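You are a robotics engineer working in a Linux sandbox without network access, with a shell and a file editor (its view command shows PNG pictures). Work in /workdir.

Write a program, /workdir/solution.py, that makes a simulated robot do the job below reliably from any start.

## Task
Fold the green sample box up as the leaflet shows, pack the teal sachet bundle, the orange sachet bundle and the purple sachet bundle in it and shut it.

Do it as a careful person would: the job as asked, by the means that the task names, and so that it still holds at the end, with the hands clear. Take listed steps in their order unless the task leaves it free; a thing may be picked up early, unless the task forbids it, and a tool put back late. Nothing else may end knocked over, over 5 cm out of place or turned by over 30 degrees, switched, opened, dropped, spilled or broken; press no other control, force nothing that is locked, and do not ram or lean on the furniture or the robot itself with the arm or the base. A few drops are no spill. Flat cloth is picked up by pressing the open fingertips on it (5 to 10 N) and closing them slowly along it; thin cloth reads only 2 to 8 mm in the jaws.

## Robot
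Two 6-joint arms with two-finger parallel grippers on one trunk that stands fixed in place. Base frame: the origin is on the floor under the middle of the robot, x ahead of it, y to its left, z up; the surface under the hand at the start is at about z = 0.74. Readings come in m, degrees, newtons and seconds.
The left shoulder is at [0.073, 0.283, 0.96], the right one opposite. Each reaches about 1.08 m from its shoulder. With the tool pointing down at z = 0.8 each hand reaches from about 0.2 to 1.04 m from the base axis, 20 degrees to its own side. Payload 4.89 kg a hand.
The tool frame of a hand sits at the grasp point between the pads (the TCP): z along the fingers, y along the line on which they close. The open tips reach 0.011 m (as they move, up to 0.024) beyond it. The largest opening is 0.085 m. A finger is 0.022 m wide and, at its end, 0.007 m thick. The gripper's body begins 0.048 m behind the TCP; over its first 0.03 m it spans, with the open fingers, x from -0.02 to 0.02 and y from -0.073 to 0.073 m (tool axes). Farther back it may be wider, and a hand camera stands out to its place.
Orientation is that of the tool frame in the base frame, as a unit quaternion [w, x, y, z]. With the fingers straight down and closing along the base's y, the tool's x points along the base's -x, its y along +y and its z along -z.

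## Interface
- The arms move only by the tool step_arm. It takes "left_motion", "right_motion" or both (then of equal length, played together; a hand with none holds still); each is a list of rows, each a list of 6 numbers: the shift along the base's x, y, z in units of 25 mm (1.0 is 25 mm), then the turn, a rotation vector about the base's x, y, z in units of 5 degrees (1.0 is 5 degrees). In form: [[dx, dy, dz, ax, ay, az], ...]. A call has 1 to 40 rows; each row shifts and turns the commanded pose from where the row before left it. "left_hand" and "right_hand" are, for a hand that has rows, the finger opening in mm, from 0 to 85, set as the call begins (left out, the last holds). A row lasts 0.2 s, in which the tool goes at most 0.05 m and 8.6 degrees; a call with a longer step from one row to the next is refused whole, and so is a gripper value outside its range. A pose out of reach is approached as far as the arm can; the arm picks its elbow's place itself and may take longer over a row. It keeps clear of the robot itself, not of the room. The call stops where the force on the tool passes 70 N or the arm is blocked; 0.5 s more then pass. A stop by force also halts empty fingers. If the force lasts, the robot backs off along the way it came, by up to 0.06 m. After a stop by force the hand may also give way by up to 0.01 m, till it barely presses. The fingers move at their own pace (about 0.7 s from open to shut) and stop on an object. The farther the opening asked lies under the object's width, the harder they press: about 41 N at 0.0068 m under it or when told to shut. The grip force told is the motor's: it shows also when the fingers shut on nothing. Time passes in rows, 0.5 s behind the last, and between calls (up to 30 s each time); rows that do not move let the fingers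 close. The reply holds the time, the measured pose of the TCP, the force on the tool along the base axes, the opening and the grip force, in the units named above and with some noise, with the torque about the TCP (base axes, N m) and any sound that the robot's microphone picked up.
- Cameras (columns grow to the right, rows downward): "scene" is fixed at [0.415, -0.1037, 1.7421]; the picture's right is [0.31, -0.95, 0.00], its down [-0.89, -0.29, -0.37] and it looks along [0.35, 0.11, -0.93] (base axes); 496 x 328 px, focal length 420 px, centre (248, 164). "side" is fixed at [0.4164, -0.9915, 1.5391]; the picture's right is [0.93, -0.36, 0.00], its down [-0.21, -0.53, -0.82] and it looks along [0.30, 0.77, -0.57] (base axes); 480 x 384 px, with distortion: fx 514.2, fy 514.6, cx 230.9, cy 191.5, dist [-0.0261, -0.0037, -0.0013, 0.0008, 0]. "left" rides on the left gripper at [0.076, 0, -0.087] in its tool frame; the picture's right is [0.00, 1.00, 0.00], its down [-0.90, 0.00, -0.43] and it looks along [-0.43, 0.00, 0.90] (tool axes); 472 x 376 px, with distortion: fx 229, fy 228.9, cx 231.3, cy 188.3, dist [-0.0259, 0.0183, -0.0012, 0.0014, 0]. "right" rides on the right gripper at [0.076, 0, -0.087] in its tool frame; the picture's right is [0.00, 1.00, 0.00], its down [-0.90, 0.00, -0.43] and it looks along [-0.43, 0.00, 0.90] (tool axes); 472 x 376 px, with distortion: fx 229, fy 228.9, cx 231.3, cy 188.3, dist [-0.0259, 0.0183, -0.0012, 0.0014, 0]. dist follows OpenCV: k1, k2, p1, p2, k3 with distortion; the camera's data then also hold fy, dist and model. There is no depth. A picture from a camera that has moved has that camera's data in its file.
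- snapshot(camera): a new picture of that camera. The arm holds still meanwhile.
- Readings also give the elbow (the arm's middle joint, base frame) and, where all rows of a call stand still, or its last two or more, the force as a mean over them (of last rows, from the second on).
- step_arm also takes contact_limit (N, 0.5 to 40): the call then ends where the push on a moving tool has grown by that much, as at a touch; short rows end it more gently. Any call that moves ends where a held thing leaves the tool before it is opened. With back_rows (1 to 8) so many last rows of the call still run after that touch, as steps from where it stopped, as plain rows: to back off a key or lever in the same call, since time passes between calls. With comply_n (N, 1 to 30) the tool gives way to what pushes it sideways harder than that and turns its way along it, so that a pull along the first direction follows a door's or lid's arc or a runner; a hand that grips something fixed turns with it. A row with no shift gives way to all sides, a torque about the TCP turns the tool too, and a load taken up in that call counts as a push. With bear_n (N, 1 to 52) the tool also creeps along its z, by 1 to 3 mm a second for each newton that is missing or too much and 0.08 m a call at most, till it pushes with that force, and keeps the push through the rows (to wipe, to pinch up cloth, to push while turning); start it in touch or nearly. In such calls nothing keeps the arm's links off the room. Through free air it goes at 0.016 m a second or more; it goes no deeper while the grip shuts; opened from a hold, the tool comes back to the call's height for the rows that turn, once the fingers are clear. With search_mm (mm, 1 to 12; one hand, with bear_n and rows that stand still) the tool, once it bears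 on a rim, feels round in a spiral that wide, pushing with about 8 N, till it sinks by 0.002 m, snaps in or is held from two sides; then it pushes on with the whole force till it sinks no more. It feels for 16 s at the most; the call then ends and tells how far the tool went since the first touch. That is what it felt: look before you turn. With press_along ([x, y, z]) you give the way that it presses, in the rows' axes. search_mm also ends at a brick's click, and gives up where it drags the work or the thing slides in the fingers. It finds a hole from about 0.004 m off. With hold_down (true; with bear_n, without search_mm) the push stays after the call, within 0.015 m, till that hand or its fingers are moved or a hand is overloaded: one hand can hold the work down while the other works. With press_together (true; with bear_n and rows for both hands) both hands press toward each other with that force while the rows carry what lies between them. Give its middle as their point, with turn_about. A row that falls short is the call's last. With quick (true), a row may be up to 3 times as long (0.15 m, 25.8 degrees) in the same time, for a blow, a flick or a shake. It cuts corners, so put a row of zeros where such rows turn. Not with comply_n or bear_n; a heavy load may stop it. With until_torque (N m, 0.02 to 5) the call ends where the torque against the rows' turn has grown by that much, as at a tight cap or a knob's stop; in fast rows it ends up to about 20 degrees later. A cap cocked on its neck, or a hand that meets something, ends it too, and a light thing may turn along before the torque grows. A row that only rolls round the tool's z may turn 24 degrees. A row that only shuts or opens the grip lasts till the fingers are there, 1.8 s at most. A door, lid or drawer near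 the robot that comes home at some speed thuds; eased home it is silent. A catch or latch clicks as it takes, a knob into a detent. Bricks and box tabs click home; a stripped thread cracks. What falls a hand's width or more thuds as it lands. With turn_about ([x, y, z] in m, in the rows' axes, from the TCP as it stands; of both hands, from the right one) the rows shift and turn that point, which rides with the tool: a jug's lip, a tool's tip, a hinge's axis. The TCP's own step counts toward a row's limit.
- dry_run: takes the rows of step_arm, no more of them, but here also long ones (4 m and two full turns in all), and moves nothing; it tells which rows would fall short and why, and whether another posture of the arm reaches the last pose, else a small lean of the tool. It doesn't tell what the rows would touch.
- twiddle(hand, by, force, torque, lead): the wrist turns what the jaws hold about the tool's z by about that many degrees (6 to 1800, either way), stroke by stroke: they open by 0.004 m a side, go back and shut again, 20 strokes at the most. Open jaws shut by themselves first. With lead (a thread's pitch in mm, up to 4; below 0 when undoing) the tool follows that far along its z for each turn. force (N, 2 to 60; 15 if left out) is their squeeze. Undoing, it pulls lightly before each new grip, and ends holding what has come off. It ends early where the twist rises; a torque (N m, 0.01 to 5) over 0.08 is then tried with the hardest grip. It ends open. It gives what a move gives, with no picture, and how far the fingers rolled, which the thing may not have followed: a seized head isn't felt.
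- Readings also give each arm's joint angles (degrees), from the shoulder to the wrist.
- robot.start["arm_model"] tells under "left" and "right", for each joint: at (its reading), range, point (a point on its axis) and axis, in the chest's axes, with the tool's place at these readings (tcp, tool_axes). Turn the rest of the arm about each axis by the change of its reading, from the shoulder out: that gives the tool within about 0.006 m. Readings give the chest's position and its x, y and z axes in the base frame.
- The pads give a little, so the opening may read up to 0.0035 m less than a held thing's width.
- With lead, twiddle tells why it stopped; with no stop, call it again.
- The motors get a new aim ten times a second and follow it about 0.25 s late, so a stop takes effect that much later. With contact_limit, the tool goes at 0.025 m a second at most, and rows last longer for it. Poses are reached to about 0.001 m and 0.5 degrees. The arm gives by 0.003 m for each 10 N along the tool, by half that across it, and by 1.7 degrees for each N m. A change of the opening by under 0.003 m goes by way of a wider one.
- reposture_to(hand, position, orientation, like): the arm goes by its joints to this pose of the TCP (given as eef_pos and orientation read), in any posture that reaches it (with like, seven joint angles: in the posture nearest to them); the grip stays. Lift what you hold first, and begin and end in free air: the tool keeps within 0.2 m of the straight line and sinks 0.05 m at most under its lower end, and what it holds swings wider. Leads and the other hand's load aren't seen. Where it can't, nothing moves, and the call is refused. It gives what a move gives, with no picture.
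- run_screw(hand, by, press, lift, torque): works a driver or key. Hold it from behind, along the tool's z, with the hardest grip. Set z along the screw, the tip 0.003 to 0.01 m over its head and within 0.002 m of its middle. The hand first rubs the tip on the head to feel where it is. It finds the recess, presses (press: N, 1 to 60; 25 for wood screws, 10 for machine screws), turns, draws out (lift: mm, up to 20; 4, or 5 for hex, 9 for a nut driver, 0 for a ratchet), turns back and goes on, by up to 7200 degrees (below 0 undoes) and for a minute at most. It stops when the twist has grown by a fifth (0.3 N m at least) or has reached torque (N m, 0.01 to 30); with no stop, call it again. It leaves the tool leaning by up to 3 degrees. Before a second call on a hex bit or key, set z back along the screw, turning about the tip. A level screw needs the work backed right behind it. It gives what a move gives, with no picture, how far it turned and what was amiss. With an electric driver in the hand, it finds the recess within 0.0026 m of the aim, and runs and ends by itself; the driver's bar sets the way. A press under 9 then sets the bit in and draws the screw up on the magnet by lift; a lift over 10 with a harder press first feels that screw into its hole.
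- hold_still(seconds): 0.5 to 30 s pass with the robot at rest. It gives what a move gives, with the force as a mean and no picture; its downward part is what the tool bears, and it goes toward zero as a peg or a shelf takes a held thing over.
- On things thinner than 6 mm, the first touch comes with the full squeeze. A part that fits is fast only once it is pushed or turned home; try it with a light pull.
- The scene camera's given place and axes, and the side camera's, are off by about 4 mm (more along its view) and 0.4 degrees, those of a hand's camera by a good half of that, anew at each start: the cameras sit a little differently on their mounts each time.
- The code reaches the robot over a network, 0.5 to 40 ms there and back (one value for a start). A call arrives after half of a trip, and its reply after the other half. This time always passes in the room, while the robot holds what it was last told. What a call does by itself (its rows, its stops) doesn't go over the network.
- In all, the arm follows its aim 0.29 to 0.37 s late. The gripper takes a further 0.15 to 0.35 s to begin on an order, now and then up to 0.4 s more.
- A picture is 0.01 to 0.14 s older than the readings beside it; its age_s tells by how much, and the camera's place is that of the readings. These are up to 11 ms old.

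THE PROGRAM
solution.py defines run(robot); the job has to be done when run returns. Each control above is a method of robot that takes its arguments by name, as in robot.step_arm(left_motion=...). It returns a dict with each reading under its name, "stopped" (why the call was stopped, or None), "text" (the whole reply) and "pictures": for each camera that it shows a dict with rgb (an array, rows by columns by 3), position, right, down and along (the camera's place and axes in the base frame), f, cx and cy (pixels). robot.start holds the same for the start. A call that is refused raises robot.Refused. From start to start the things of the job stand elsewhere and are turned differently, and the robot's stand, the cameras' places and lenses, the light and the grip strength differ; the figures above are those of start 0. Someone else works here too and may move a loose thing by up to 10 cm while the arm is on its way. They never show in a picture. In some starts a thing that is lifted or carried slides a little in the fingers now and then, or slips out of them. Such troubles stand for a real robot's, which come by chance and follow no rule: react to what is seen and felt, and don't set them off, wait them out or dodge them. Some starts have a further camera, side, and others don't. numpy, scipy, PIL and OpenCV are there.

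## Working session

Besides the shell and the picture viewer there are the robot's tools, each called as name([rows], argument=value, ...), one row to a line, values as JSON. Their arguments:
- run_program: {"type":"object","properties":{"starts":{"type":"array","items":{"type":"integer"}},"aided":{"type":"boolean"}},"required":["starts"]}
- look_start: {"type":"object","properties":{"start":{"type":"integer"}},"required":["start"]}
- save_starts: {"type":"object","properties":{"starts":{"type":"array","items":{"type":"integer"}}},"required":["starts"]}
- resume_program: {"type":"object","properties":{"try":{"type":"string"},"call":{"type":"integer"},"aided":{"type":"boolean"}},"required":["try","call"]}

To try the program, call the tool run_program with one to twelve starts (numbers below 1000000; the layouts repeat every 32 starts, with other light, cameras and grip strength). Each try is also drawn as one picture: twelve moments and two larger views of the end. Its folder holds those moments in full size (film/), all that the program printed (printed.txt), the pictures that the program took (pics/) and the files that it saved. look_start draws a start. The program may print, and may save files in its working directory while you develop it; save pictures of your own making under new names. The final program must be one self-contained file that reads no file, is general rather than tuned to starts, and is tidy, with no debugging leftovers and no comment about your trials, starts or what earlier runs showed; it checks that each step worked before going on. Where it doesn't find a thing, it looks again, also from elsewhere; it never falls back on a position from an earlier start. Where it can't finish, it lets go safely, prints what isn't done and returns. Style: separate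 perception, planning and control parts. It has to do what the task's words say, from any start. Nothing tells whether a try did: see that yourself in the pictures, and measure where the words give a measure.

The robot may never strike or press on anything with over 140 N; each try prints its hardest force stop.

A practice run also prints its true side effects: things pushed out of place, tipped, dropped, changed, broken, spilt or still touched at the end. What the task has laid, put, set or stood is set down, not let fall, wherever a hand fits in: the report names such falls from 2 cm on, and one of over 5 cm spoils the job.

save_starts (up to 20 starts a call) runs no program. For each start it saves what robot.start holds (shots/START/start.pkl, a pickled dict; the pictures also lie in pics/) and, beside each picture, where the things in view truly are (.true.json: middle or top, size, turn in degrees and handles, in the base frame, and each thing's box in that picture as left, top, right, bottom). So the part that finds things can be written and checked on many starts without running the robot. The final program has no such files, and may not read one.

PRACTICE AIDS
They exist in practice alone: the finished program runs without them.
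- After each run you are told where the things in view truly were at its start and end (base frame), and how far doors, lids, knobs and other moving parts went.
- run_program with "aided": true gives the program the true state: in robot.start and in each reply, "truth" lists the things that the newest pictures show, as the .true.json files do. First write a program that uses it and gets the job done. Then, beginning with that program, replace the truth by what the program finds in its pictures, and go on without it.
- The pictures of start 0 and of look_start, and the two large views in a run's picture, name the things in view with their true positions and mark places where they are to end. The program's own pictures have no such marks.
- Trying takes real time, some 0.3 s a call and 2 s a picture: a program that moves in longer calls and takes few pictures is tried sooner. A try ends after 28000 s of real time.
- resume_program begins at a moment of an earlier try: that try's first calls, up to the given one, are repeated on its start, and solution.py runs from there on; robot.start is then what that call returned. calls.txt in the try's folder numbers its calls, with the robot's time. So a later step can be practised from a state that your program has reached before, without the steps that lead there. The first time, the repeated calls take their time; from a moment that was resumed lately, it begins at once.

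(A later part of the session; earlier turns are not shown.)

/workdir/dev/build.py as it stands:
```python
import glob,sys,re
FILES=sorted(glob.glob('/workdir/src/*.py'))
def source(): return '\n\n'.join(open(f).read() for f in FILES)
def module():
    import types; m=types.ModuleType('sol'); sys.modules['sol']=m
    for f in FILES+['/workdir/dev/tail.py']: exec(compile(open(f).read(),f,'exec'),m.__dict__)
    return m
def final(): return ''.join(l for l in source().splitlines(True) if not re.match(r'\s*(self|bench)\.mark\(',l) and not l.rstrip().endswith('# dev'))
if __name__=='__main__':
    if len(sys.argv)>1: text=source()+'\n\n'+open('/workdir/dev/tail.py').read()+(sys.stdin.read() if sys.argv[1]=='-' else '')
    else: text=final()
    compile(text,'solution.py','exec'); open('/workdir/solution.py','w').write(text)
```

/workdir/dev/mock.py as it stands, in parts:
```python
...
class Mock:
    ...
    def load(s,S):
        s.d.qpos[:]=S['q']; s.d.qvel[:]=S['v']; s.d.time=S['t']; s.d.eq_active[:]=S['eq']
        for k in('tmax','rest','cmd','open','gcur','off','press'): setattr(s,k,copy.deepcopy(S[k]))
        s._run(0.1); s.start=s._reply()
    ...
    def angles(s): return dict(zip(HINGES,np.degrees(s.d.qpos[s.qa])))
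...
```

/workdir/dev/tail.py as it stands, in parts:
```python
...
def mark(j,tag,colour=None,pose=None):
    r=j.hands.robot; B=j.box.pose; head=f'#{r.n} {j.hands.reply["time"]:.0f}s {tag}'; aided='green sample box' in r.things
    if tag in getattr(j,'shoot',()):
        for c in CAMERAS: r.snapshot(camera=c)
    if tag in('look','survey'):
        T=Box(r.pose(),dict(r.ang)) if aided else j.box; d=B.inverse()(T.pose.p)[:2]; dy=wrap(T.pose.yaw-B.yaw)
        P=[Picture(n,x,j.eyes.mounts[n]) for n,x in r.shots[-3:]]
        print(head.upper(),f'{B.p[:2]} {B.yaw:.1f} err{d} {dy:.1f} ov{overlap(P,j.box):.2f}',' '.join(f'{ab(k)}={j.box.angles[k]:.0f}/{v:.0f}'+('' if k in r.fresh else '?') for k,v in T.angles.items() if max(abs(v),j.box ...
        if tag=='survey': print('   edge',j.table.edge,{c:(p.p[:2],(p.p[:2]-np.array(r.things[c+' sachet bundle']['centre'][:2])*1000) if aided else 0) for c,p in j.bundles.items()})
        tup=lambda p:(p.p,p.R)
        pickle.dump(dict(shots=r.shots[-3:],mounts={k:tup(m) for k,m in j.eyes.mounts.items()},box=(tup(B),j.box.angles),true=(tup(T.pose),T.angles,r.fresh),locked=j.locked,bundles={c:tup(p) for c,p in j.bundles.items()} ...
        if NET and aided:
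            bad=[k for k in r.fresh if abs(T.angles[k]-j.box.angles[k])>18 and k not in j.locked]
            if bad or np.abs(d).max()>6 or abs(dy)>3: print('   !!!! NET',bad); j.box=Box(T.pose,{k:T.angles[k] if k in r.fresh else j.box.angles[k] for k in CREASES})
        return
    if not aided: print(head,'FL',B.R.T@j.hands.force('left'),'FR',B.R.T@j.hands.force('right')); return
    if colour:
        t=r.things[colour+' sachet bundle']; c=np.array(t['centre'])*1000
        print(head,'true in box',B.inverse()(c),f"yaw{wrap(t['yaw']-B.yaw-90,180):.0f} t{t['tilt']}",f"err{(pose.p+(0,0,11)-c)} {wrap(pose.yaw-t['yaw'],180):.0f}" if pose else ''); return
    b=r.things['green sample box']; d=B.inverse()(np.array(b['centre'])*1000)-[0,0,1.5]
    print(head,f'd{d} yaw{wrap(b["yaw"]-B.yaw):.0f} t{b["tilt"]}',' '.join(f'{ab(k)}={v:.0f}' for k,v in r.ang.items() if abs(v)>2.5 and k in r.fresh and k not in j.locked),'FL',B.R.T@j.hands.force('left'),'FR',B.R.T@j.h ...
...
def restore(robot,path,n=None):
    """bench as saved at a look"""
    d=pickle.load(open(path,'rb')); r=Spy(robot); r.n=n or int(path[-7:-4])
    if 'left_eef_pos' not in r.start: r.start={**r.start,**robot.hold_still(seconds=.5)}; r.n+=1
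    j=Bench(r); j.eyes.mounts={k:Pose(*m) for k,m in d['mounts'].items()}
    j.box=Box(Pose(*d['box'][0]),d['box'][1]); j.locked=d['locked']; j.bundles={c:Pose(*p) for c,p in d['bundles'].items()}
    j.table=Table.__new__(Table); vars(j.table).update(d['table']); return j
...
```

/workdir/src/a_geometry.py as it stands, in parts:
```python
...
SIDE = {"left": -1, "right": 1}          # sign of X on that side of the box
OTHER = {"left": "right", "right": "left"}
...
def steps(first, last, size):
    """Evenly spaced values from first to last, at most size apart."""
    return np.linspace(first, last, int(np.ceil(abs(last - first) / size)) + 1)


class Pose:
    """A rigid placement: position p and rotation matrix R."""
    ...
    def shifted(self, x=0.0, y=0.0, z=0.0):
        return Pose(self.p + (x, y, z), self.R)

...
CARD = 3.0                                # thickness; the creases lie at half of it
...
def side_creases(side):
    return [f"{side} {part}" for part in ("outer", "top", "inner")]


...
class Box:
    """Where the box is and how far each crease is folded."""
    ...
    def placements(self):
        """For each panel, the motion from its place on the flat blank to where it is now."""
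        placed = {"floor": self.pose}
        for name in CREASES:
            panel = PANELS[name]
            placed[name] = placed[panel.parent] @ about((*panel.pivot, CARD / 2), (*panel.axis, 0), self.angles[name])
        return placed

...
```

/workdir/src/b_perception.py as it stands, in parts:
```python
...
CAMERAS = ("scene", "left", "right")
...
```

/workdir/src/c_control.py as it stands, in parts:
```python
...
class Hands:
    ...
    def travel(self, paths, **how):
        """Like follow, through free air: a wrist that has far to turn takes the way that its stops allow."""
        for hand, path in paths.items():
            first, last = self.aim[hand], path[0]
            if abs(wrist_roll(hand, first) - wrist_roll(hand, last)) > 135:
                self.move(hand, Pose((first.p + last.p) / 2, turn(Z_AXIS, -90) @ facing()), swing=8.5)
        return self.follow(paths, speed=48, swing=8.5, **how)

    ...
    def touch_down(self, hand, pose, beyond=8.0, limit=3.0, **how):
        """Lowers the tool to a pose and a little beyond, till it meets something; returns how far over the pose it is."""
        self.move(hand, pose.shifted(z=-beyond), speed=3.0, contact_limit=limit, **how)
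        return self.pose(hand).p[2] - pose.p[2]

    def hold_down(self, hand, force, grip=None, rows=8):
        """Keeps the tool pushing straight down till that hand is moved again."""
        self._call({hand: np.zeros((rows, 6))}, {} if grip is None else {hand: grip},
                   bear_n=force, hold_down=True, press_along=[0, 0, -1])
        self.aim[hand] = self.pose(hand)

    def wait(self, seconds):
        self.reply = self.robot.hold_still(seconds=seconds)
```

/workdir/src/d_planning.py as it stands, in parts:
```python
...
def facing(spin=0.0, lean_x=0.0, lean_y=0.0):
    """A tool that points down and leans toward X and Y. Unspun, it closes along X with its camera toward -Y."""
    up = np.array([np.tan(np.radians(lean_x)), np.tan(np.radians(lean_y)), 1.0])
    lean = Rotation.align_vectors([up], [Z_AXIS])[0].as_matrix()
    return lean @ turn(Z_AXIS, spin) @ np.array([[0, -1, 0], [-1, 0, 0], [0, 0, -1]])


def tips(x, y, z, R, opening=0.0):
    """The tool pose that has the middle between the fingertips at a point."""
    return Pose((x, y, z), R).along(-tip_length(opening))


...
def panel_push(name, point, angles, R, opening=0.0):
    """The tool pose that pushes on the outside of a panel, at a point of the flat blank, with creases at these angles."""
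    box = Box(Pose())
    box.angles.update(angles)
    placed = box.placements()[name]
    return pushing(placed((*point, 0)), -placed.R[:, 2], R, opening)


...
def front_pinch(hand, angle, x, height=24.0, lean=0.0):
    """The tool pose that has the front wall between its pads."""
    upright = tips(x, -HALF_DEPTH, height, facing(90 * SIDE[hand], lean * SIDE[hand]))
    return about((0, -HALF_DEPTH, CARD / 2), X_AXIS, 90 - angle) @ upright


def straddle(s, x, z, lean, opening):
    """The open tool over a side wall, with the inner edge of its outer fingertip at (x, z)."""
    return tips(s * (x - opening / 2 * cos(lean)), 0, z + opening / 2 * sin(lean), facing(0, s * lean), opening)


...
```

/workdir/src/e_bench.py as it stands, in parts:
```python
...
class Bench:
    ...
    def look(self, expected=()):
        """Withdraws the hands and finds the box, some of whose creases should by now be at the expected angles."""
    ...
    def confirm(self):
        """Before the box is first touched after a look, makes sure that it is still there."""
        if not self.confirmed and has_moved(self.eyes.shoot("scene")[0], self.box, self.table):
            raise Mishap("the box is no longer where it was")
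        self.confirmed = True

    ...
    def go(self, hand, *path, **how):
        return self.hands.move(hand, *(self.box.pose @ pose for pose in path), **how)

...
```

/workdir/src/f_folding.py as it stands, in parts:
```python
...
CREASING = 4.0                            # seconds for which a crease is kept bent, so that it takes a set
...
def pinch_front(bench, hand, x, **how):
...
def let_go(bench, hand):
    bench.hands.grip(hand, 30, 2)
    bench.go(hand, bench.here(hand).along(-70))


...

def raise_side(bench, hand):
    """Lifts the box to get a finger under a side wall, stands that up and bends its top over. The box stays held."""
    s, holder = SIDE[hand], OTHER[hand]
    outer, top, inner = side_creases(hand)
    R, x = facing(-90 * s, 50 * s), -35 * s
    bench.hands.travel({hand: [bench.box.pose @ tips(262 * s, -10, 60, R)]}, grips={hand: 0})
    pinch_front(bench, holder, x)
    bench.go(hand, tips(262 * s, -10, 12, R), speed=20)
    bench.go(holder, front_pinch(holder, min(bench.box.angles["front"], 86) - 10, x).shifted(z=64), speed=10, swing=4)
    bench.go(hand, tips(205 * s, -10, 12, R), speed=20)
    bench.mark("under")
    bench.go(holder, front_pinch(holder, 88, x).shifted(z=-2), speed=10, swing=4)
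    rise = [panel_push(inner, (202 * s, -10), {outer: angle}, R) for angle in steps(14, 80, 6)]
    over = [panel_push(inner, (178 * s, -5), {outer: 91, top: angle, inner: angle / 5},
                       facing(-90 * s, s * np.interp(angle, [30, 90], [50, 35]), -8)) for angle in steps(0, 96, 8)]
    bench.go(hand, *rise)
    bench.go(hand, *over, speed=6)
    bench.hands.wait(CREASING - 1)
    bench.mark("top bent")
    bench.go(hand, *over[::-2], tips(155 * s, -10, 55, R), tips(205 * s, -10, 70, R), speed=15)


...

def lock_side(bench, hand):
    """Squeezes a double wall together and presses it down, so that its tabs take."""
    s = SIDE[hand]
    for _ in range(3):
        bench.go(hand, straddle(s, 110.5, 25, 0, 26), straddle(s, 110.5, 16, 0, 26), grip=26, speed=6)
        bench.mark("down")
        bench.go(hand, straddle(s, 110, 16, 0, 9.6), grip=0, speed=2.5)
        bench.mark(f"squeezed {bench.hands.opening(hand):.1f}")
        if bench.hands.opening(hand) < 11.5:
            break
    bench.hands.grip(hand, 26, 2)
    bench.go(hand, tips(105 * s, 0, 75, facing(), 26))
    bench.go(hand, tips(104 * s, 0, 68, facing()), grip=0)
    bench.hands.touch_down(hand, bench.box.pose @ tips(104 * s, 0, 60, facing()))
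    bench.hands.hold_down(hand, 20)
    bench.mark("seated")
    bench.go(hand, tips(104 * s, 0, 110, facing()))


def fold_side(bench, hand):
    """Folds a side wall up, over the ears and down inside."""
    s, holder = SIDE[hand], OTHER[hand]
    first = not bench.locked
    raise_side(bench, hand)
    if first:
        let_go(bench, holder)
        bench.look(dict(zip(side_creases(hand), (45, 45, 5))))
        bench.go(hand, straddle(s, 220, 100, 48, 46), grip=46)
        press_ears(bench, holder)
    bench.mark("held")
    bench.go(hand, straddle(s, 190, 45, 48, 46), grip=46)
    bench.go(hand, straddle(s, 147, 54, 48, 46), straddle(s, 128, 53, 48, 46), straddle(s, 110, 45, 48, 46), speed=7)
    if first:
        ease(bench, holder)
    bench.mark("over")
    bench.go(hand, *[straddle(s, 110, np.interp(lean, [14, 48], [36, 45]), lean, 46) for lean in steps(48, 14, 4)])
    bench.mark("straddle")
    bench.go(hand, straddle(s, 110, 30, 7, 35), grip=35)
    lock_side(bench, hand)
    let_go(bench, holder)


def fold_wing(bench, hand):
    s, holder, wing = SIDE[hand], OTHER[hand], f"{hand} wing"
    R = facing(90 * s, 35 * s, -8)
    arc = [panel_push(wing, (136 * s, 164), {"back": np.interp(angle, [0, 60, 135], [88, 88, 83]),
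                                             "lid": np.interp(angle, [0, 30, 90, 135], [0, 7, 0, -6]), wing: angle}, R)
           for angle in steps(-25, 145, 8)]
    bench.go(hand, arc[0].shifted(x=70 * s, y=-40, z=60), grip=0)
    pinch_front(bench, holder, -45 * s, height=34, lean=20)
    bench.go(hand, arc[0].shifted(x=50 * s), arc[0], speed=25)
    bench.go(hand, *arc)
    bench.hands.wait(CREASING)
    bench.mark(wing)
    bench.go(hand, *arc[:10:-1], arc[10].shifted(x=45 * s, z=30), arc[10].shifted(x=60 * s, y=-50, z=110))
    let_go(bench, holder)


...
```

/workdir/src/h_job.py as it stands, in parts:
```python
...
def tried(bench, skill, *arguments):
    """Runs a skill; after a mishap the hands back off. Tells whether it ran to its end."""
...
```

View /workdir/runs/038_start0/film.png

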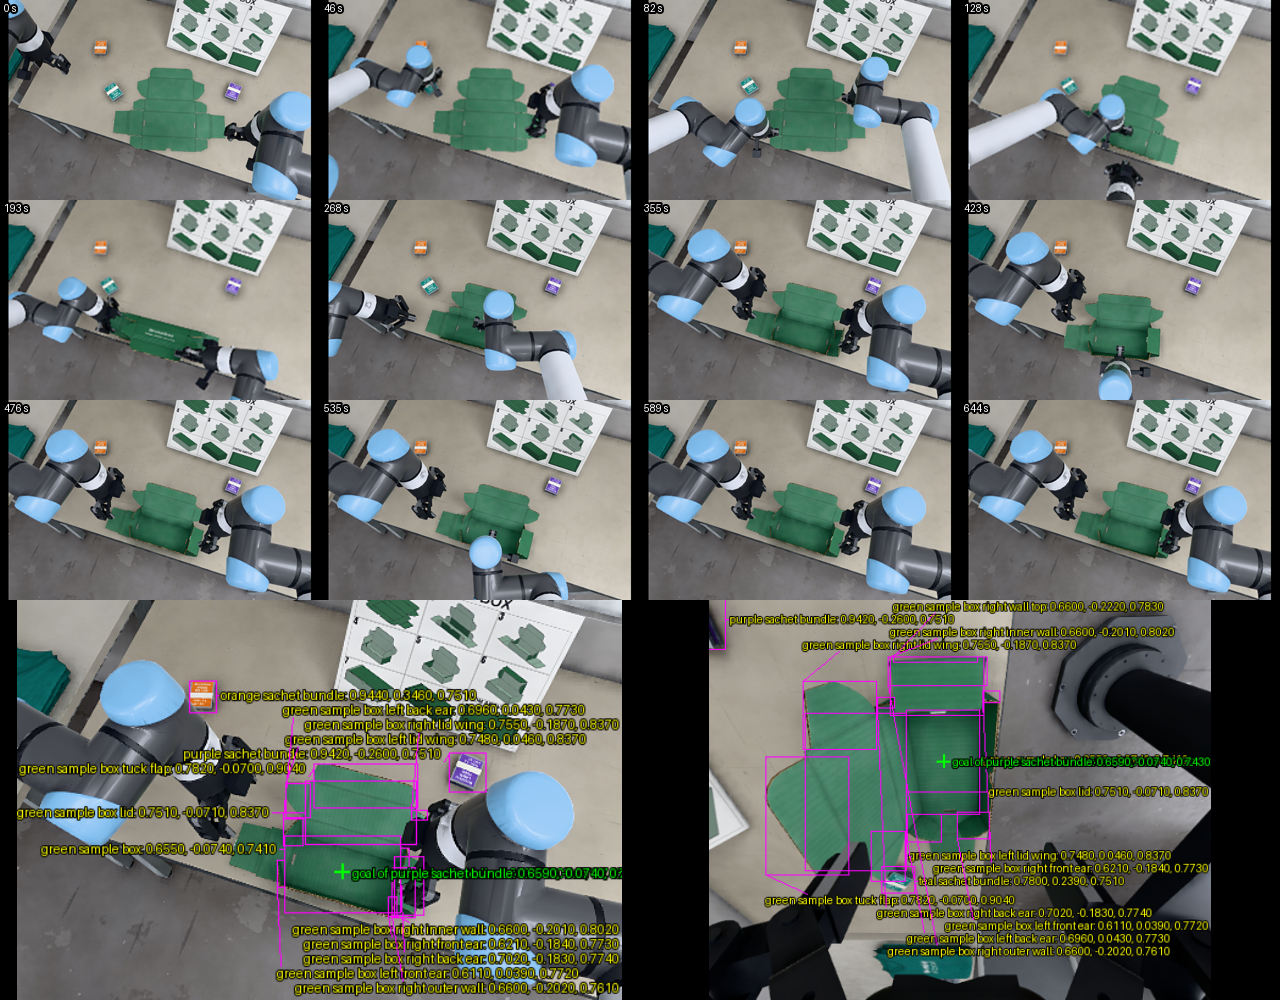

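```bash
cd /workdir; cat dev/pt.py dev/sheet.py dev/crop.py; sed -n 1,219p dev/mock.py | head -120; for r in 025 026 027 028 029 030; do echo == $r; cut -c1-200 runs/${r}_start22/printed.txt | grep -iE "top|held|over|straddle|down|squeez|seated|click" | head -24; done
```

```text
import sys,glob,json,time; sys.path.insert(0,'/workdir/dev')
import build,vis,cv2
S=build.module()
globals().update({k:v for k,v in vars(S).items() if not k.startswith('__')})
def pic(f,mounts={}):
    n=f.split('_')[-1][:-4]; return Picture(n,vis.load(f),mounts.get(n,Pose()))
def truth(s):
    T={}
    for f in glob.glob(f'/workdir/shots/{s%32}/pics/*.true.json'):
        d=json.load(open(f))
        for t in (d if isinstance(d,list) else d['things']): T[t['name']]=t
    class R: pass
    r=R(); r.things=r.seen=T
    return Spy.pose(r),T
def draw(p,box,sc=2,reach=None):
    im=cv2.resize(np.clip(p.rgb*185,0,255).astype(np.uint8)[...,::-1],None,fx=sc,fy=sc,interpolation=cv2.INTER_CUBIC)
    if box:
        for c in face_corners(box,p.camera.p): cv2.polylines(im,[np.round(np.clip((p.project(c)+.5)*sc-.5,-5000,5000)*8).astype(np.int32)],True,(0,0,255),1,cv2.LINE_AA,3)
    if reach:
        for u in p.contour_matches(box,reach)[2]: cv2.circle(im,tuple(np.round((u+.5)*sc-.5).astype(int)),1,(0,255,255),-1)
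    return im
def state(f):
    d=pickle.load(open(f,'rb')); M={k:Pose(*m) for k,m in d['mounts'].items()}
    d['P']=[Picture(n,x,M[n]) for n,x in d['shots']]; d['B']=Box(Pose(*d['box'][0]),d['box'][1]); d['T']=Box(Pose(*d['true'][0]),d['true'][1]); return d
def row(ims):
    h=max(i.shape[0] for i in ims); return np.hstack([np.pad(i,((0,h-i.shape[0]),(0,0),(0,0))) for i in ims])
import sys
from PIL import Image, ImageDraw
def sheet(files,out,cols=4,scale=1.0,labels=None):
    ims=[Image.open(f).convert('RGB') for f in files]
    w=int(max(i.width for i in ims)*scale); h=int(max(i.height for i in ims)*scale)
    rows=(len(ims)+cols-1)//cols
    S=Image.new('RGB',(w*cols,h*rows))
    for k,im in enumerate(ims):
        im=im.resize((int(im.width*scale),int(im.height*scale)),Image.LANCZOS)
        ImageDraw.Draw(im).text((3,3),labels[k] if labels else files[k][-28:],fill=(255,255,0))
        S.paste(im,((k%cols)*w,(k//cols)*h))
    S.save(out)
if __name__=='__main__':
    sheet(sys.argv[4:],sys.argv[1],int(sys.argv[2]),float(sys.argv[3]))
import sys,cv2,numpy as np
# crop.py out cols scale x0 y0 x1 y1 files
o,c,s=sys.argv[1],int(sys.argv[2]),float(sys.argv[3]); x0,y0,x1,y1=map(int,sys.argv[4:8]); I=[]
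for f in sys.argv[8:]:
    i=cv2.resize(cv2.imread(f)[y0:y1,x0:x1],None,fx=s,fy=s,interpolation=cv2.INTER_CUBIC); cv2.putText(i,f.split('/')[-1],(2,12),0,.4,(0,255,255),1); I.append(i)
while len(I)%c: I.append(I[0]*0)
cv2.imwrite(o,np.vstack([np.hstack(I[k:k+c]) for k in range(0,len(I),c)]))
"""Own rough stand-in for the simulator: blank + two floating grippers."""
import numpy as np, mujoco, cv2, copy
from scipy.spatial.transform import Rotation as Rot
from scipy.spatial import ConvexHull
Z0=0.74
def rot(axis,deg):
    a=np.array(axis,float); return Rot.from_rotvec(a/np.linalg.norm(a)*np.radians(deg)).as_matrix()
def wq(R):
    q=Rot.from_matrix(R).as_quat(); return np.array([q[3],q[0],q[1],q[2]])
DOWN=np.diag([-1.,1,-1])
def rectp(x0,x1,y0,y1): return [(x0,y0),(x1,y0),(x1,y1),(x0,y1)]
PAN={'base':(None,None,None,0,[rectp(-100,100,-51.5,51.5),rectp(-108.3,108.3,10,51.5),rectp(-108.3,108.3,-51.5,-10)]),
 'front':('base',(0,-51.5),(-1,0),210,[rectp(-105,105,-106.5,-51.5)]),
 'back':('base',(0,51.5),(1,0),210,[rectp(-105,105,51.5,106.5)]),
 'lid':('back',(0,106.5),(1,0),194,[rectp(-97,97,106.5,206.1)]),
 'flap':('lid',(0,206.1),(1,0),186,[[(-93,206.1),(93,206.1),(93,236),(87,250),(73,256),(-73,256),(-87,250),(-93,236)]])}
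for n,s in(('right',1),('left',-1)):
    m=lambda P:[(s*x,y) for x,y in P]
    for w,t in(('front',-1),('back',1)):
        PAN[f'{n} {w} ear']=(w,(s*105,0),(0,-s),49,[m([(105,t*55),(153,t*55),(153,t*90),(128,t*104),(105,t*104)])])
    PAN[f'{n} outer']=('base',(s*108.3,0),(0,-s),105,[m(rectp(108.3,163.4,-52.5,52.5))])
    PAN[f'{n} top']=(f'{n} outer',(s*163.4,0),(0,-s),97,[m(rectp(163.4,170,-48.5,48.5))])
    PAN[f'{n} inner']=(f'{n} top',(s*170,0),(0,-s),97,[m([(170,-48.5),(223,-46),(223,46),(170,48.5)])])
    PAN[f'{n} wing']=('lid',(s*97,0),(0,-s),91,[m([(97,109),(112,114),(125,126),(135,139),(144,152),(144,185),(97,200)])])
HINGES=[k for k in PAN if k!='base']
def tipz(w): return np.interp(w,[0,.02,.04,.06,.085],[.024,.024,.0224,.019,.0109])
class Refused(Exception): pass
class Mock:
    Refused=Refused
    def __init__(s,box=(0.69,0,-90),edge=0.625,bundles=(),seed=0,mu=0.45,noise=1.0,latch=True,my=0.2):
        s.rng=np.random.default_rng(seed); s.noise=noise; s.edge=edge; s.use_latch=latch
        meshes=[]; 
        def mesh(V):
            meshes.append(np.array(V,float)/1000); return f'm{len(meshes)-1}'
        def body(n):
            par,pv,ax,L,polys=PAN[n]
            x=f'<body name="{n}"'+(f' pos="{box[0]} {box[1]} {Z0+0.0015}" euler="0 0 {box[2]}"><freejoint name="box"/>' if par is None else
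               f'><joint name="{n}" pos="{pv[0]/1000} {pv[1]/1000} 0" axis="{ax[0]} {ax[1]} 0" range="-60 135" damping="{0.004*L/210}" armature="2e-5" stiffness="1" solreflimit="0.007 1" solimplimit="0.99 0.999 0.001"/>')
            for P in polys: x+=f'<geom type="mesh" mesh="{mesh([(a,b,c) for a,b in P for c in(-1.5,1.5)])}" density="183" friction="{mu}" rgba=".2 .6 .3 1" contype="1" conaffinity="7"/>'
            for k in PAN:
                if PAN[k][0]==n: x+=body(k)
            return x+'</body>'
        B=body('base'); H=''; EQ=''; ACT=''
        def prism(yz,hx): return [(x,y,z) for y,z in yz for x in(-hx,hx)]
        for h,y in(('left',.3),('right',-.3)):
            ct=f'contype="{8 if h=="left" else 16}" conaffinity="{7+(16 if h=="left" else 8)}" friction="{mu}" density="0"'
            H+=f'<body name="{h}_aim" mocap="true" pos="0.6 {y} 1.02" quat="0 0 1 0"/><body name="{h}_hand" pos="0.6 {y} 1.02" quat="0 0 1 0" gravcomp="1"><freejoint/><inertial pos="0 0 0" mass="2" diaginertia="0.1 0.1 0.1"/>'
            G=[prism([(-37,-48),(37,-48),(62,-60),(-62,-60),(62,-72),(-62,-72),(38,-92),(-38,-92)],20),
               prism([(24,-25),(30,-25),(62,-62),(50,-62)],14),prism([(-24,-25),(-30,-25),(-62,-62),(-50,-62)],14),
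               [(40*np.cos(a),40*np.sin(a),z) for a in np.arange(12)*np.pi/6 for z in(-88,-290)],
               [(x,y_,z) for x in(65,102) for y_ in(-22,22) for z in(-78,-118)],[(x,y_,z) for x in(30,70) for y_ in(-15,15) for z in(-108,-124)],
               [(x,y_,z) for x in(-27,-55) for y_ in(-22,22) for z in(-75,-124)]]
            for i,V in enumerate(G): H+=f'<geom name="{h}_body{i}" type="mesh" mesh="{mesh(V)}" {ct} rgba=".35 .35 .4 1"/>'
            for j,t in enumerate((1,-1)):
                H+=f'<body name="{h}_f{j}" gravcomp="1"><inertial pos="0 0 0" mass="0.1" diaginertia="1e-4 1e-4 1e-4"/><joint name="{h}_y{j}" type="slide" axis="0 {t} 0" range="0 0.0425" damping="40" armature="0.3"/><joint name="{h}_z{j}" type="slide" axis="0 0 1" armature="0.3"/>'
                F=[prism([(t*a,24-b) for a,b in[(0,0),(4,0),(6.5,1.3),(9,4),(12,8),(12,37),(0,37)]],11),prism([(t*a,24-b) for a,b in[(4,37),(13,34),(28,45),(30,68),(8,68)]],13)]
                for i,V in enumerate(F): H+=f'<geom name="{h}_fin{j}{i}" type="mesh" mesh="{mesh(V)}" {ct} priority="1" solref="0.01 1" solimp="0.998 0.9995 0.001" rgba=".2 .2 .2 1"/>'
                H+='</body>'
                EQ+=f'<joint joint1="{h}_z{j}" joint2="{h}_y{j}" polycoef="0 0.08 -4 -120 0" solref="0.007 1" solimp="0.99 0.999 0.001"/>'
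            EQ+=f'<joint joint1="{h}_y0" joint2="{h}_y1" solref="0.007 1" solimp="0.99 0.999 0.001"/>'
            ACT+=f'<position name="{h}" joint="{h}_y0" kp="12000" forcerange="-82 82"/>'
            EQ+=f'<weld body1="{h}_aim" body2="{h}_hand" solref="-2000 -90" solimp="0.9 0.9 0.001"/>'
            H+='</body>'
        for n in('left','right'):
            for k in('outer','top','inner'): EQ+=f'<joint name="latch {n} {k}" joint1="{n} {k}" polycoef="1.5708 0 0 0 0" active="false" solref="0.02 1"/>'
        U=''
        for i,(x,y,a) in enumerate(bundles):
            U+=f'<body name="b{i}" pos="{x} {y} {Z0+.011}" euler="0 0 {a}"><freejoint/><geom type="mesh" mesh="{mesh([(a_,b_,c_) for a_ in(-34.5,34.5) for b_ in(-26,26) for c_ in(-11,11)])}" mass="0.03" friction="{mu}" contype="2" conaffinity="7" rgba="{["0 .6 .6",".9 .5 .1",".5 .2 .7"][i]} 1"/></body>'
        s.nb=len(bundles)
        T=f'<geom name="table" type="box" pos="{edge+.35} 0 {Z0-.02}" size=".35 .7 .02" friction="{mu}" contype="4" conaffinity="3" rgba=".8 .75 .65 1"/>'
        A=''.join(f'<mesh name="m{i}" vertex="{" ".join(map(str,V.ravel()))}"/>' for i,V in enumerate(meshes))
        xml=f'<mujoco><option timestep="0.002" jacobian="sparse" integrator="implicitfast" cone="elliptic" impratio="200"><flag multiccd="enable"/></option><default><geom solref="0.007 1" solimp="0.99 0.998 0.0005"/></default><asset>{A}</asset><worldbody>{T}{B}{H}{U}</worldbody><equality>{EQ}</equality><actuator>{ACT}</actuator></mujoco>'
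        s.m=m=mujoco.MjModel.from_xml_string(xml); s.d=d=mujoco.MjData(m)
        s.jid=np.array([m.joint(n).id for n in HINGES]); s.qa=m.jnt_qposadr[s.jid]
        s.My=np.array([PAN[n][3] for n in HINGES])/210*my; s.tmax=np.full(len(HINGES),np.radians(14))
        s.rest=np.zeros(len(HINGES)); s.cmd={}; s.open={}; s.gcur={}; s.hg={}; s.off={}; s.press={}
        for h,y in(('left',.3),('right',-.3)):
            s.cmd[h]=[np.array([.6,y,1.02]),DOWN.copy()]; s.open[h]=s.gcur[h]=.085; s.off[h]=np.zeros(3); s.press[h]=None
            for j in(0,1): d.joint(f'{h}_y{j}').qpos=.0425; d.joint(f'{h}_z{j}').qpos=-.013
            s.hg[h]=np.array([m.geom(g).name.startswith(h+'_') for g in range(m.ngeom)])
        for e in range(m.neq):
            if m.eq_type[e]==mujoco.mjtEq.mjEQ_WELD: m.eq_solref[e]=[-130,-12]
        s.hulls={}; s.film=[]; s.film_dt=None; s.tf=0; s.hits={}; s.sounds=[]; s.fmax=0; s.tag=''
        s._run(0.2); s.start=s._reply()
    def save(s):
        return dict(q=s.d.qpos.copy(),v=s.d.qvel.copy(),t=s.d.time,eq=s.d.eq_active.copy(),**{k:copy.deepcopy(getattr(s,k)) for k in('tmax','rest','cmd','open','gcur','off','press')})
    def load(s,S):
        s.d.qpos[:]=S['q']; s.d.qvel[:]=S['v']; s.d.time=S['t']; s.d.eq_active[:]=S['eq']
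        for k in('tmax','rest','cmd','open','gcur','off','press'): setattr(s,k,copy.deepcopy(S[k]))
        s._run(0.1); s.start=s._reply()
    def _tick(s):
        m,d=s.m,s.d
        s.tmax=np.maximum(s.tmax,d.qpos[s.qa]); s.rest=rest=s.rest+np.maximum(0,0.665*(d.qpos[s.qa]-np.radians(14))-s.rest)*0.01/1.2
        m.qpos_spring[s.qa]=rest; m.jnt_stiffness[s.jid]=s.My/(s.tmax-rest)
        for i,h in enumerate(('left','right')):
            d.mocap_pos[i]=s.cmd[h][0]+s.off[h]; q=np.zeros(4); mujoco.mju_mat2Quat(q,s.cmd[h][1].ravel()); d.mocap_quat[i]=q
            s.gcur[h]+=np.clip((s.open[h] if s.open[h]>0 else -0.007)-s.gcur[h],-.0012,.0012); d.ctrl[i]=s.gcur[h]/2
        mujoco.mj_step(m,d,5)
    def _slow(s):
        d,m=s.d,s.m
        if s.use_latch:
            for n in('left','right'):
                a=np.degrees([d.joint(f'{n} {k}').qpos[0] for k in('outer','top','inner')])
                Rb=d.body('base').xmat.reshape(3,3); sg=1 if n=='right' else -1; b=d.body(f'{n} inner')
                t=Rb.T@(b.xpos+b.xmat.reshape(3,3)@[sg*.223,0,0]-d.body('base').xpos)
                if abs(t[0]*sg-.103)<.003 and t[2]<.006 and abs(a[0]-90)<8 and not d.eq_active[m.eq(f'latch {n} top').id]:
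                    for k in('outer','top','inner'): d.eq_active[m.eq(f'latch {n} {k}').id]=1
                    s.sounds.append('click')
        F={h:np.zeros(3) for h in s.hg}; f6=np.zeros(6)
        g=d.contact.geom
        for h in s.hg:
            for i in np.nonzero(s.hg[h][g[:,0]]!=s.hg[h][g[:,1]])[0]:
                mujoco.mj_contactForce(m,d,i,f6); c=d.contact[i]; w=s.hg[h][g[i,1]]
                F[h]+=(1 if w else -1)*c.frame.reshape(3,3).T@f6[:3]
                me,ot=m.geom(g[i,1 if w else 0]),m.geom(g[i,0 if w else 1])
                if not(me.name[-5:] in('fin00','fin10')) or ot.name:
                    k=(s.tag,me.name,ot.name or m.body(ot.bodyid[0]).name); s.hits[k]=max(s.hits.get(k,0),round(f6[0],1))
            s.fmax=max(s.fmax,np.linalg.norm(F[h]))
        s.F=F
        if s.film_dt and d.time>=s.tf: s.tf=d.time+s.film_dt; s.film.append((d.time,s.tag,d.geom_xpos.copy(),d.geom_xmat.copy(),s.angles()))
== 025
#6 256s top d[-1.3  0.4 -0.5] yaw0 t0 lfe=82 lbe=79 rfe=90 rbe=90 ro=90 rt=68 ri=25 rw=-3 FL [-1.2  0.9 27. ] FR [ 5.  -1.6 10.9]
#10 263s over d[-1.3  0.4  1.5] yaw0 t1 lfe=82 lbe=79 rfe=90 rbe=90 ro=90 rt=64 ri=17 rw=-3 FL [-1.9 -1.3 27.9] FR [-0.5  0.3  0.6]
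#28 272s straddle d[-1.3  0.4 -0.5] yaw0 t0 lfe=81 lbe=78 rfe=90 rbe=90 ro=90 rt=86 ri=20 FL [-0.9  1.4  4.2] FR [ 0.1 -1.   2.1]
#34 278s squeezed d[ 2.7 -0.7 -0.5] yaw0 t0 lfe=77 lbe=74 rfe=89 rbe=89 ro=89 rt=97 ri=63 FL [0.2 1.1 4.5] FR [-1.9 -0.8  4.2]
== 026
#6 284s squeezed d[ 0.3 -0.   0.5] yaw-0 t0 lfe=74 lbe=72 rfe=90 rbe=89? ro=90 rt=85 ri=79 FL [-0.8  1.1  4.5] FR [ 2.  -0.6  2.1]
#10 288s squeezed d[-5.7  0.1  0.5] yaw-0 t0 front=90 lfe=80 lbe=75 rfe=90 rbe=89? ro=90 rt=69 ri=111 FL [-0.9  0.3  5. ] FR [ 1.8 -0.5  2.8]
== 027
   TEXT heard: click
heard: click
['stopped', 'text', 'time', 'left_eef_pos', 'left_orientation', 'left_force', 'left_mean force', 'left_moment', 'left_opening', 'left_grasp_force', 'left_joint angles', 'left_elbow', 'right_eef_pos', 
== 028
#13 212s top bent d[-2.8  2.  -0.5] yaw1 t0 front=88 back=69 lfe=81 lbe=78 rfe=95 rbe=103 ro=91 rt=69 ri=26 FL [-5.3  0.3  4.8] FR [ 4.  -1.  10.5]
#22 233s held d[ 0.1 -0.3 -0.5] yaw0 t0 front=79? back=69? lfe=80 lbe=77 rfe=88 rbe=86? ro=44 rt=37 ri=12 FL [-1.3 -1.  12. ] FR [0.1 0.1 0.1]
#30 241s over d[ 0.1 -0.3 -0.5] yaw0 t0 front=79? back=69? lfe=80 lbe=77 rfe=89 rbe=89 ro=88 rt=46 ri=15 FL [1.4 0.3 4.6] FR [0.  1.6 1.5]
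#32 244s straddle d[ 0.1 -0.3 -0.5] yaw0 t0 front=79? back=69? lfe=79 lbe=76 rfe=90 rbe=90 ro=90 rt=85 ri=22 FL [0.2 0.4 4.9] FR [-0.4  0.1  2.6]
   STOP stopped in row 4 (right hand): the held thing left the tool; the commanded pose is now the measured one
#35 248s down d[ 0.1 -0.3 -0.5] yaw0 t0 front=79? back=69? lfe=78 lbe=75 rfe=89 rbe=89 ro=89 rt=98 ri=57 FL [-1.1  0.3  3.3] FR [1.1 0.5 3.3]
#37 250s squeezed d[ 3.1 -0.3 -0.5] yaw0 t0 front=79? back=69? lfe=74 lbe=71 rfe=89 rbe=89 ro=89 rt=74 ri=98 FL [-1.  -0.7  6.2] FR [2.2 0.4 4.8]
#38 252s down d[ 3.1 -0.3 -0.5] yaw0 t0 front=79? back=69? lfe=74 lbe=71 rfe=90 rbe=90 ro=90 rt=78 ri=77 FL [-1.2  0.4  6.1] FR [ 3.9 -0.1  3.7]
#40 253s squeezed d[ 0.1  0.7 -0.5] yaw0 t0 front=79? back=69? lfe=77 lbe=74 rfe=90 rbe=90 ro=90 rt=71 ri=109 FL [-1.1 -0.1  5.8] FR [ 1.1 -0.4  2.5]
   TEXT heard: click
#45 261s seated d[ 0.1  0.7 -0.5] yaw0 t0 front=79? back=69? lfe=76 lbe=73 rfe=90 rbe=90 ro=90 rt=89 ri=90 FL [-0.5  1.4  2.1] FR [ 0.9 -4.3 17.4]
#60 291s top bent d[0.2 1.4 0.5] yaw0 t0 front=88 back=84? lfe=90 lbe=90 lo=90 lt=89 li=8 rfe=89 rbe=89? ro=89 rt=89 ri=91 FL [-1.6  0.   4. ] FR [2.6 0.2 2.9]
#61 294s held d[0.2 1.4 0.5] yaw0 t0 front=88 back=84? lfe=83 lbe=79 lo=43 lt=49 rfe=89 rbe=89 ro=89 rt=89 ri=91 FL [0.2 0.4 0.1] FR [ 0.7 -0.   3.7]
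#64 299s over d[0.1 0.4 0.5] yaw0 t0 front=88 back=84? lfe=89 lbe=89 lo=88 lt=55 rfe=89 rbe=89? ro=89 rt=89 ri=91 FL [-1.   0.3  1.6] FR [ 0.9 -0.7  1.6]
#66 301s straddle d[-0.9  0.5  0.5] yaw0 t0 front=88 back=84? lfe=90 lbe=90 lo=90 lt=91 li=14 rfe=89 rbe=89? ro=89 rt=89 ri=91 FL [-0.6 -0.7  2.9] FR [-0.6  0.4  2.8]
#68 304s down d[-0.9  0.5  0.5] yaw0 t0 front=88 back=84? lfe=90 lbe=90 lo=90 lt=92 li=65 rfe=89 rbe=89? ro=89 rt=89 ri=91 FL [ 0.8 -0.3  2.5] FR [-2.  -0.8  2.8]
#70 306s squeezed d[0.1 0.4 0.5] yaw0 t0 front=88 back=84? lfe=90 lbe=90 lo=90 lt=70 li=110 rfe=89 rbe=89? ro=89 rt=89 ri=91 FL [-1.4  0.5  2.9] FR [ 2.9 -0.9  2.2]
   TEXT heard: click
#75 313s seated d[-0.9  0.5  0.5] yaw0 t0 front=88 back=84? lfe=90 lbe=90 lo=90 lt=91 li=88 rfe=89 rbe=89? ro=89 rt=89 ri=91 FL [-0.1 -5.4 16.8] FR [-0.9  1.3 -0.4]
== 029
== 030
   STOP stopped in row 5 (right hand): the force on the tool passed its limit at 83 N (the readings are from after the stop); the commanded pose is now the measured one
```

```bash
cd /workdir; for r in 038_start0 038_start2 037_start0 037_start22; do echo == $r; grep -E -A1 "front bent|back bent" runs/$r/printed.txt | cut -c1-210; done; python3 - <<E
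import json
d=json.load(open('shots/0/pics/000_scene.true.json'))
print([ (t['name'][17:],t.get('shut_open')) for t in d['things'] if 'now' in t])
E
ls pics | head -30
```

```text
== 038_start0
#70 124s front bent d[ 0.6  3.3 -0.5] yaw1 t0 front=137 lfe=-4 rfe=-4 FL [-2.2 -3.7 33.6] FR [ 0.6 -6.2  2.2] sp189
#76 133S LOOK [647.6 -35.9] -91.0 err[0.  0.8] 0.2 ov0.96 front=80/79 cpu33
--
#105 198s back bent d[-0.1  1.4  0.5] yaw0 t0 front=76 lid=8 FL [ 1.5 -4.2 34.6] FR [0.2 0.8 0.3] sp87
   #108 STOP stopped in row 3 (left hand): the held thing left the tool; the commanded pose is now the 
== 038_start2
#123 209s front bent d[ 0.6  1.7 -0.5] yaw0 t0 front=137 lfe=-5 rfe=-5 FL [-1.9 -3.5 33.7] FR [-0.1 -6.5  1.9] sp25
#129 219S LOOK [693.6 -34.9] -90.6 err[ 0.6 -0.3] -0.1 ov0.96 front=80/79 cpu44
--
#158 285s back bent d[ 0.3 -0.7  0.5] yaw0 t0 front=72 lid=7 FL [ 1.9 -4.6 34.3] FR [-0.4  0.8  0.7] sp51
   #161 STOP stopped in row 3 (left hand): the held thing left the tool; the commanded pose is now the 
== 037_start0
== 037_start22
[('right front ear', [90.0, 0.0]), ('right inner wall', [90.0, 0.0]), ('right wall top', [90.0, 0.0]), ('right outer wall', [90.0, 0.0]), ('right back ear', [90.0, 0.0]), ('front wall', [90.0, 0.0]), ('left inner wall', [90.0, 0.0]), ('left wall top', [90.0, 0.0]), ('left back ear', [90.0, 0.0]), ('left outer wall', [90.0, 0.0]), ('left lid wing', [90.0, 0.0])]
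```

```bash
cd /workdir; python3 - <<'E'
import re
p='src/d_planning.py'; s=open(p).read()
s=s.replace('''def straddle(s, x, z''','''def on_ears(hand, front, back):
    """The tool pose and the opening that put a fingertip on the sloping top edge of each ear of one side.

    The front finger is the lower one, so that the hand leans away from the lid.
    """
    s = SIDE[hand]
    box = Box(Pose())
    box.angles.update({"front": front, "back": back, f"{hand} front ear": 80, f"{hand} back ear": 80})
    placed = box.placements()
    first, last = placed[f"{hand} front ear"]((144.5 * s, -93.9, CARD / 2)), placed[f"{hand} back ear"]((134 * s, 100, CARD / 2))
    _, y, z = last - first
    opening = np.hypot(y, z) - 11
    return tips(*(first + last) / 2, facing(90 * s, 0, -np.degrees(np.arctan2(z, y))), opening), opening


def straddle(s, x, z''')
open(p,'w').write(s)
p='src/f_folding.py'; s=open(p).read()
a=s.index('def raise_side'); b=s.index('def lock_side')
s=s[:a]+'''def side_push(hand, reach, outer, top=0.0):
    """The tool pose that pushes on a side wall at a distance from the middle of the flat blank."""
    s, creases = SIDE[hand], side_creases(hand)
    R = facing(-90 * s, s * np.interp(top, [30, 90], [50, 35]), -8)
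    return panel_push(creases[2], (reach * s, -5), dict(zip(creases, (outer, top, top / 4))), R)


def raise_side(bench, hand):
    """Lifts the box to get a finger under a side wall and stands that up. The box stays held."""
    s, holder = SIDE[hand], OTHER[hand]
    R, x = facing(-90 * s, 50 * s), -35 * s
    bench.hands.travel({hand: [bench.box.pose @ tips(262 * s, -10, 60, R)]}, grips={hand: 0})
    pinch_front(bench, holder, x)
    bench.go(hand, tips(262 * s, -10, 12, R), speed=20)
    bench.go(holder, front_pinch(holder, min(bench.box.angles["front"], 86) - 10, x).shifted(z=64), speed=10, swing=4)
    bench.go(hand, tips(205 * s, -10, 12, R), speed=20)
    bench.mark("under")
    bench.go(holder, front_pinch(holder, 88, x).shifted(z=-2), speed=10, swing=4)
    bench.go(hand, *[side_push(hand, 202, angle) for angle in steps(14, 90, 6)])
    bench.hands.wait(CREASING - 1)
    bench.mark("raised")
    bench.go(hand, *[side_push(hand, 202, angle) for angle in steps(90, 30, 10)])


def draw_walls(bench, hand):
    """Presses on the two ears of one side and closes the fingers, which draws front and back wall upright.

    The walls and the fingers then form an arch, through which the hand holds the box down.
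    """
    leaning = np.array([bench.box.angles["front"], bench.box.angles["back"]])
    (start, opening), *closing = [on_ears(hand, *(leaning + part * (ARCH - leaning))) for part in np.linspace(0, 1, 7)]
    bench.go(hand, start.shifted(z=60), grip=opening)
    bench.confirm()
    bench.go(hand, start.shifted(z=10), speed=25)
    h = bench.hands.touch_down(hand, bench.box.pose @ start, limit=5)
    bench.mark(f"on ears {h:.1f}")
    for pose, opening in closing:
        bench.go(hand, *[pose.shifted(z=-3)] * 2, grip=opening)
        bench.mark(f"closing {opening:.0f} {bench.hands.opening(hand):.1f}")
    bench.hands.hold_down(hand, 12)


def bend_top(bench, hand):
    s = SIDE[hand]
    over = [side_push(hand, LEVER, 91, angle) for angle in steps(0, 96, 8)]
    bench.go(hand, *[side_push(hand, 202, angle) for angle in steps(30, 80, 6)])
    bench.go(hand, *over, speed=6)
    bench.hands.wait(CREASING - 1)
    bench.mark("top bent")
    bench.go(hand, *over[::-2], side_push(hand, 190, 40), speed=15)


'''+s[b:]
a=s.index('def fold_side'); b=s.index('def fold_wing')
s=s[:a]+'''ARCH, LEVER = 90, 188


def fold_side(bench, hand):
    """Folds a side wall up, over the ears and down inside."""
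    s, holder = SIDE[hand], OTHER[hand]
    raise_side(bench, hand)
    if not bench.locked:
        let_go(bench, holder)
        bench.look({f"{hand} outer": 45})
        bench.hands.travel({hand: [bench.box.pose @ side_push(hand, 202, 30).shifted(x=40 * s, z=60)]}, grips={hand: 0})
        draw_walls(bench, holder)
        bench.go(hand, side_push(hand, 202, 30).shifted(x=40 * s))
    bench.mark("held")
    bend_top(bench, hand)
    bench.go(hand, straddle(s, 190, 45, 48, 46), grip=46)
    bench.go(hand, straddle(s, 147, 54, 48, 46), straddle(s, 128, 53, 48, 46), straddle(s, 110, 45, 48, 46), speed=7)
    bench.mark("over")
    bench.go(hand, *[straddle(s, 110, np.interp(lean, [14, 48], [36, 45]), lean, 46) for lean in steps(48, 14, 4)])
    bench.mark("straddle")
    bench.go(hand, straddle(s, 110, 30, 7, 35), grip=35)
    lock_side(bench, hand)
    let_go(bench, holder)


'''+s[b:]
open(p,'w').write(s)
p='dev/tail.py'; s=open(p).read()
s=s.replace("""    if tag in getattr(j,'shoot',()):
        for c in CAMERAS: r.snapshot(camera=c)""","""    if tag.split()[0] in getattr(j,'shoot',()):
        for c in getattr(j,'cams',CAMERAS): r.snapshot(camera=c)""")
open(p,'w').write(s)
E
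python3 dev/build.py - <<'E'
def run(robot):
    j=restore(robot,'/workdir/runs/038_start0/state_153.pkl')
    j.shoot=('on','closing','held','top','straddle','seated'); j.cams=('side','left')
    tried(j,fold_side,'right')
    j.look(dict(zip(side_creases('right'),(90,92,87))))
E
```

```text
(no output)
```

resume_program(try="038_start0", call=153, aided=true)

```text
start 0: the program ran to its end; ended at 326 s after 11 calls; force stops 0; side effects: none; picture: runs/039_start0/film.png
truly, at the start (base frame, m): green sample box middle [0.701, -0.052, 0.741], turned -75.0 degrees; teal sachet bundle middle [0.761, 0.212, 0.751], turned -124.0 degrees; green sample box inside top [0.704, -0.051, 0.743], turned -75.0 degrees; orange sachet bundle middle [0.944, 0.346, 0.751], turned 16.0 degrees; purple sachet bundle middle [0.915, -0.265, 0.751], turned 174.0 degrees; green sample box right front ear middle [0.659, -0.195, 0.741], turned to -0.0 degrees (shut 90.0, open 0.0); green sample box right inner wall middle [0.752, -0.242, 0.741], turned to 0.0 degrees (shut 90.0, open 0.0); green sample box right wall top middle [0.744, -0.213, 0.741], turned to 0.0 degrees (shut 90.0, open 0.0); green sample box right outer wall middle [0.736, -0.183, 0.741], turned to -0.0 degrees (shut 90.0, open 0.0); green sample box right back ear middle [0.809, -0.154, 0.741], turned to 0.0 degrees (shut 90.0, open 0.0); green sample box front wall middle [0.625, -0.072, 0.741], turned to 0.0 degrees (shut 90.0, open 0.0); green sample box left inner wall middle [0.649, 0.138, 0.741], turned to 0.0 degrees (shut 90.0, open 0.0); green sample box left wall top middle [0.657, 0.11, 0.741], turned to -0.0 degrees (shut 90.0, open 0.0); green sample box left back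 ear middle [0.742, 0.092, 0.741], turned to 0.0 degrees (shut 90.0, open 0.0); green sample box left outer wall middle [0.665, 0.08, 0.741], turned to -0.0 degrees (shut 90.0, open 0.0); green sample box left lid wing middle [0.822, 0.102, 0.741], turned to 0.0 degrees (shut 90.0, open 0.0)
truly, at the end (base frame, m): green sample box middle [0.641, -0.04, 0.742], turned -80.0 degrees; teal sachet bundle middle [0.78, 0.239, 0.751], turned -125.0 degrees; green sample box inside top [0.644, -0.039, 0.743], turned -80.0 degrees; orange sachet bundle middle [0.944, 0.346, 0.751], turned 16.0 degrees; purple sachet bundle middle [0.941, -0.26, 0.751], turned 173.0 degrees; green sample box right front ear middle [0.623, -0.156, 0.772], turned to 72.5 degrees (shut 90.0, open 0.0); green sample box left front ear middle [0.566, 0.076, 0.768], turned to 12.2 degrees (shut 90.0, open 0.0); green sample box right outer wall middle [0.664, -0.174, 0.742], turned to 0.4 degrees (shut 90.0, open 0.0); green sample box right wall top middle [0.669, -0.204, 0.742], turned to 0.0 degrees (shut 90.0, open 0.0); green sample box left outer wall middle [0.617, 0.094, 0.742], turned to 0.2 degrees (shut 90.0, open 0.0); green sample box left wall top middle [0.612, 0.125, 0.742], turned to -0.7 degrees (shut 90.0, open 0.0); green sample box left back ear middle [0.695, 0.099, 0.742], turned to 0.0 degrees (shut 90.0, open 0.0); green sample box right inner wall middle [0.674, -0.234, 0.742], turned to -0.0 degrees (shut 90.0, open 0.0); green sample box left inner wall middle [0.607, 0.154, 0.742], turned to 0.7 degrees (shut 90.0, open 0.0); green sample box front wall middle [0.583, -0.05, 0.768], turned to 75.4 degrees (shut 90.0, open 0.0); green sample box right back ear middle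 [0.739, -0.152, 0.742], turned to 0.3 degrees (shut 90.0, open 0.0)
truly, parts that move: green sample box right front ear turns from 90 (shut) to 0 (open) degrees: -0 at the start, -3.2 to 126.3 on the way, 72.5 at the end; green sample box right inner wall turns from 90 (shut) to 0 (open) degrees: 0 at the start, 0 to 0 on the way, -0 at the end; green sample box right wall top turns from 90 (shut) to 0 (open) degrees: 0 at the start, 0 to 0 on the way, 0 at the end; green sample box right outer wall turns from 90 (shut) to 0 (open) degrees: -0 at the start, -0 to 0.4 on the way, 0.4 at the end; green sample box right back ear turns from 90 (shut) to 0 (open) degrees: 0 at the start, 0 to 0.3 on the way, 0.3 at the end; green sample box front wall turns from 90 (shut) to 0 (open) degrees: 0 at the start, 0 to 136.1 on the way, 75.4 at the end; green sample box left inner wall turns from 90 (shut) to 0 (open) degrees: 0 at the start, 0 to 0.8 on the way, 0.7 at the end; green sample box left wall top turns from 90 (shut) to 0 (open) degrees: -0 at the start, -0.7 to -0 on the way, -0.7 at the end
fold_side: the box is no longer where it was
#164 326S LOOK [639.4 -40.1] -80.2 err[0.2 1.3] 0.0 ov0.77 front=77/75 back=51/0? lfe=81/12 lbe=79/0 rfe=80/72 rbe=82/0 rt=14/0 cpu11
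   !!!! NET ['left back ear', 'left front ear', 'right back ear']
```

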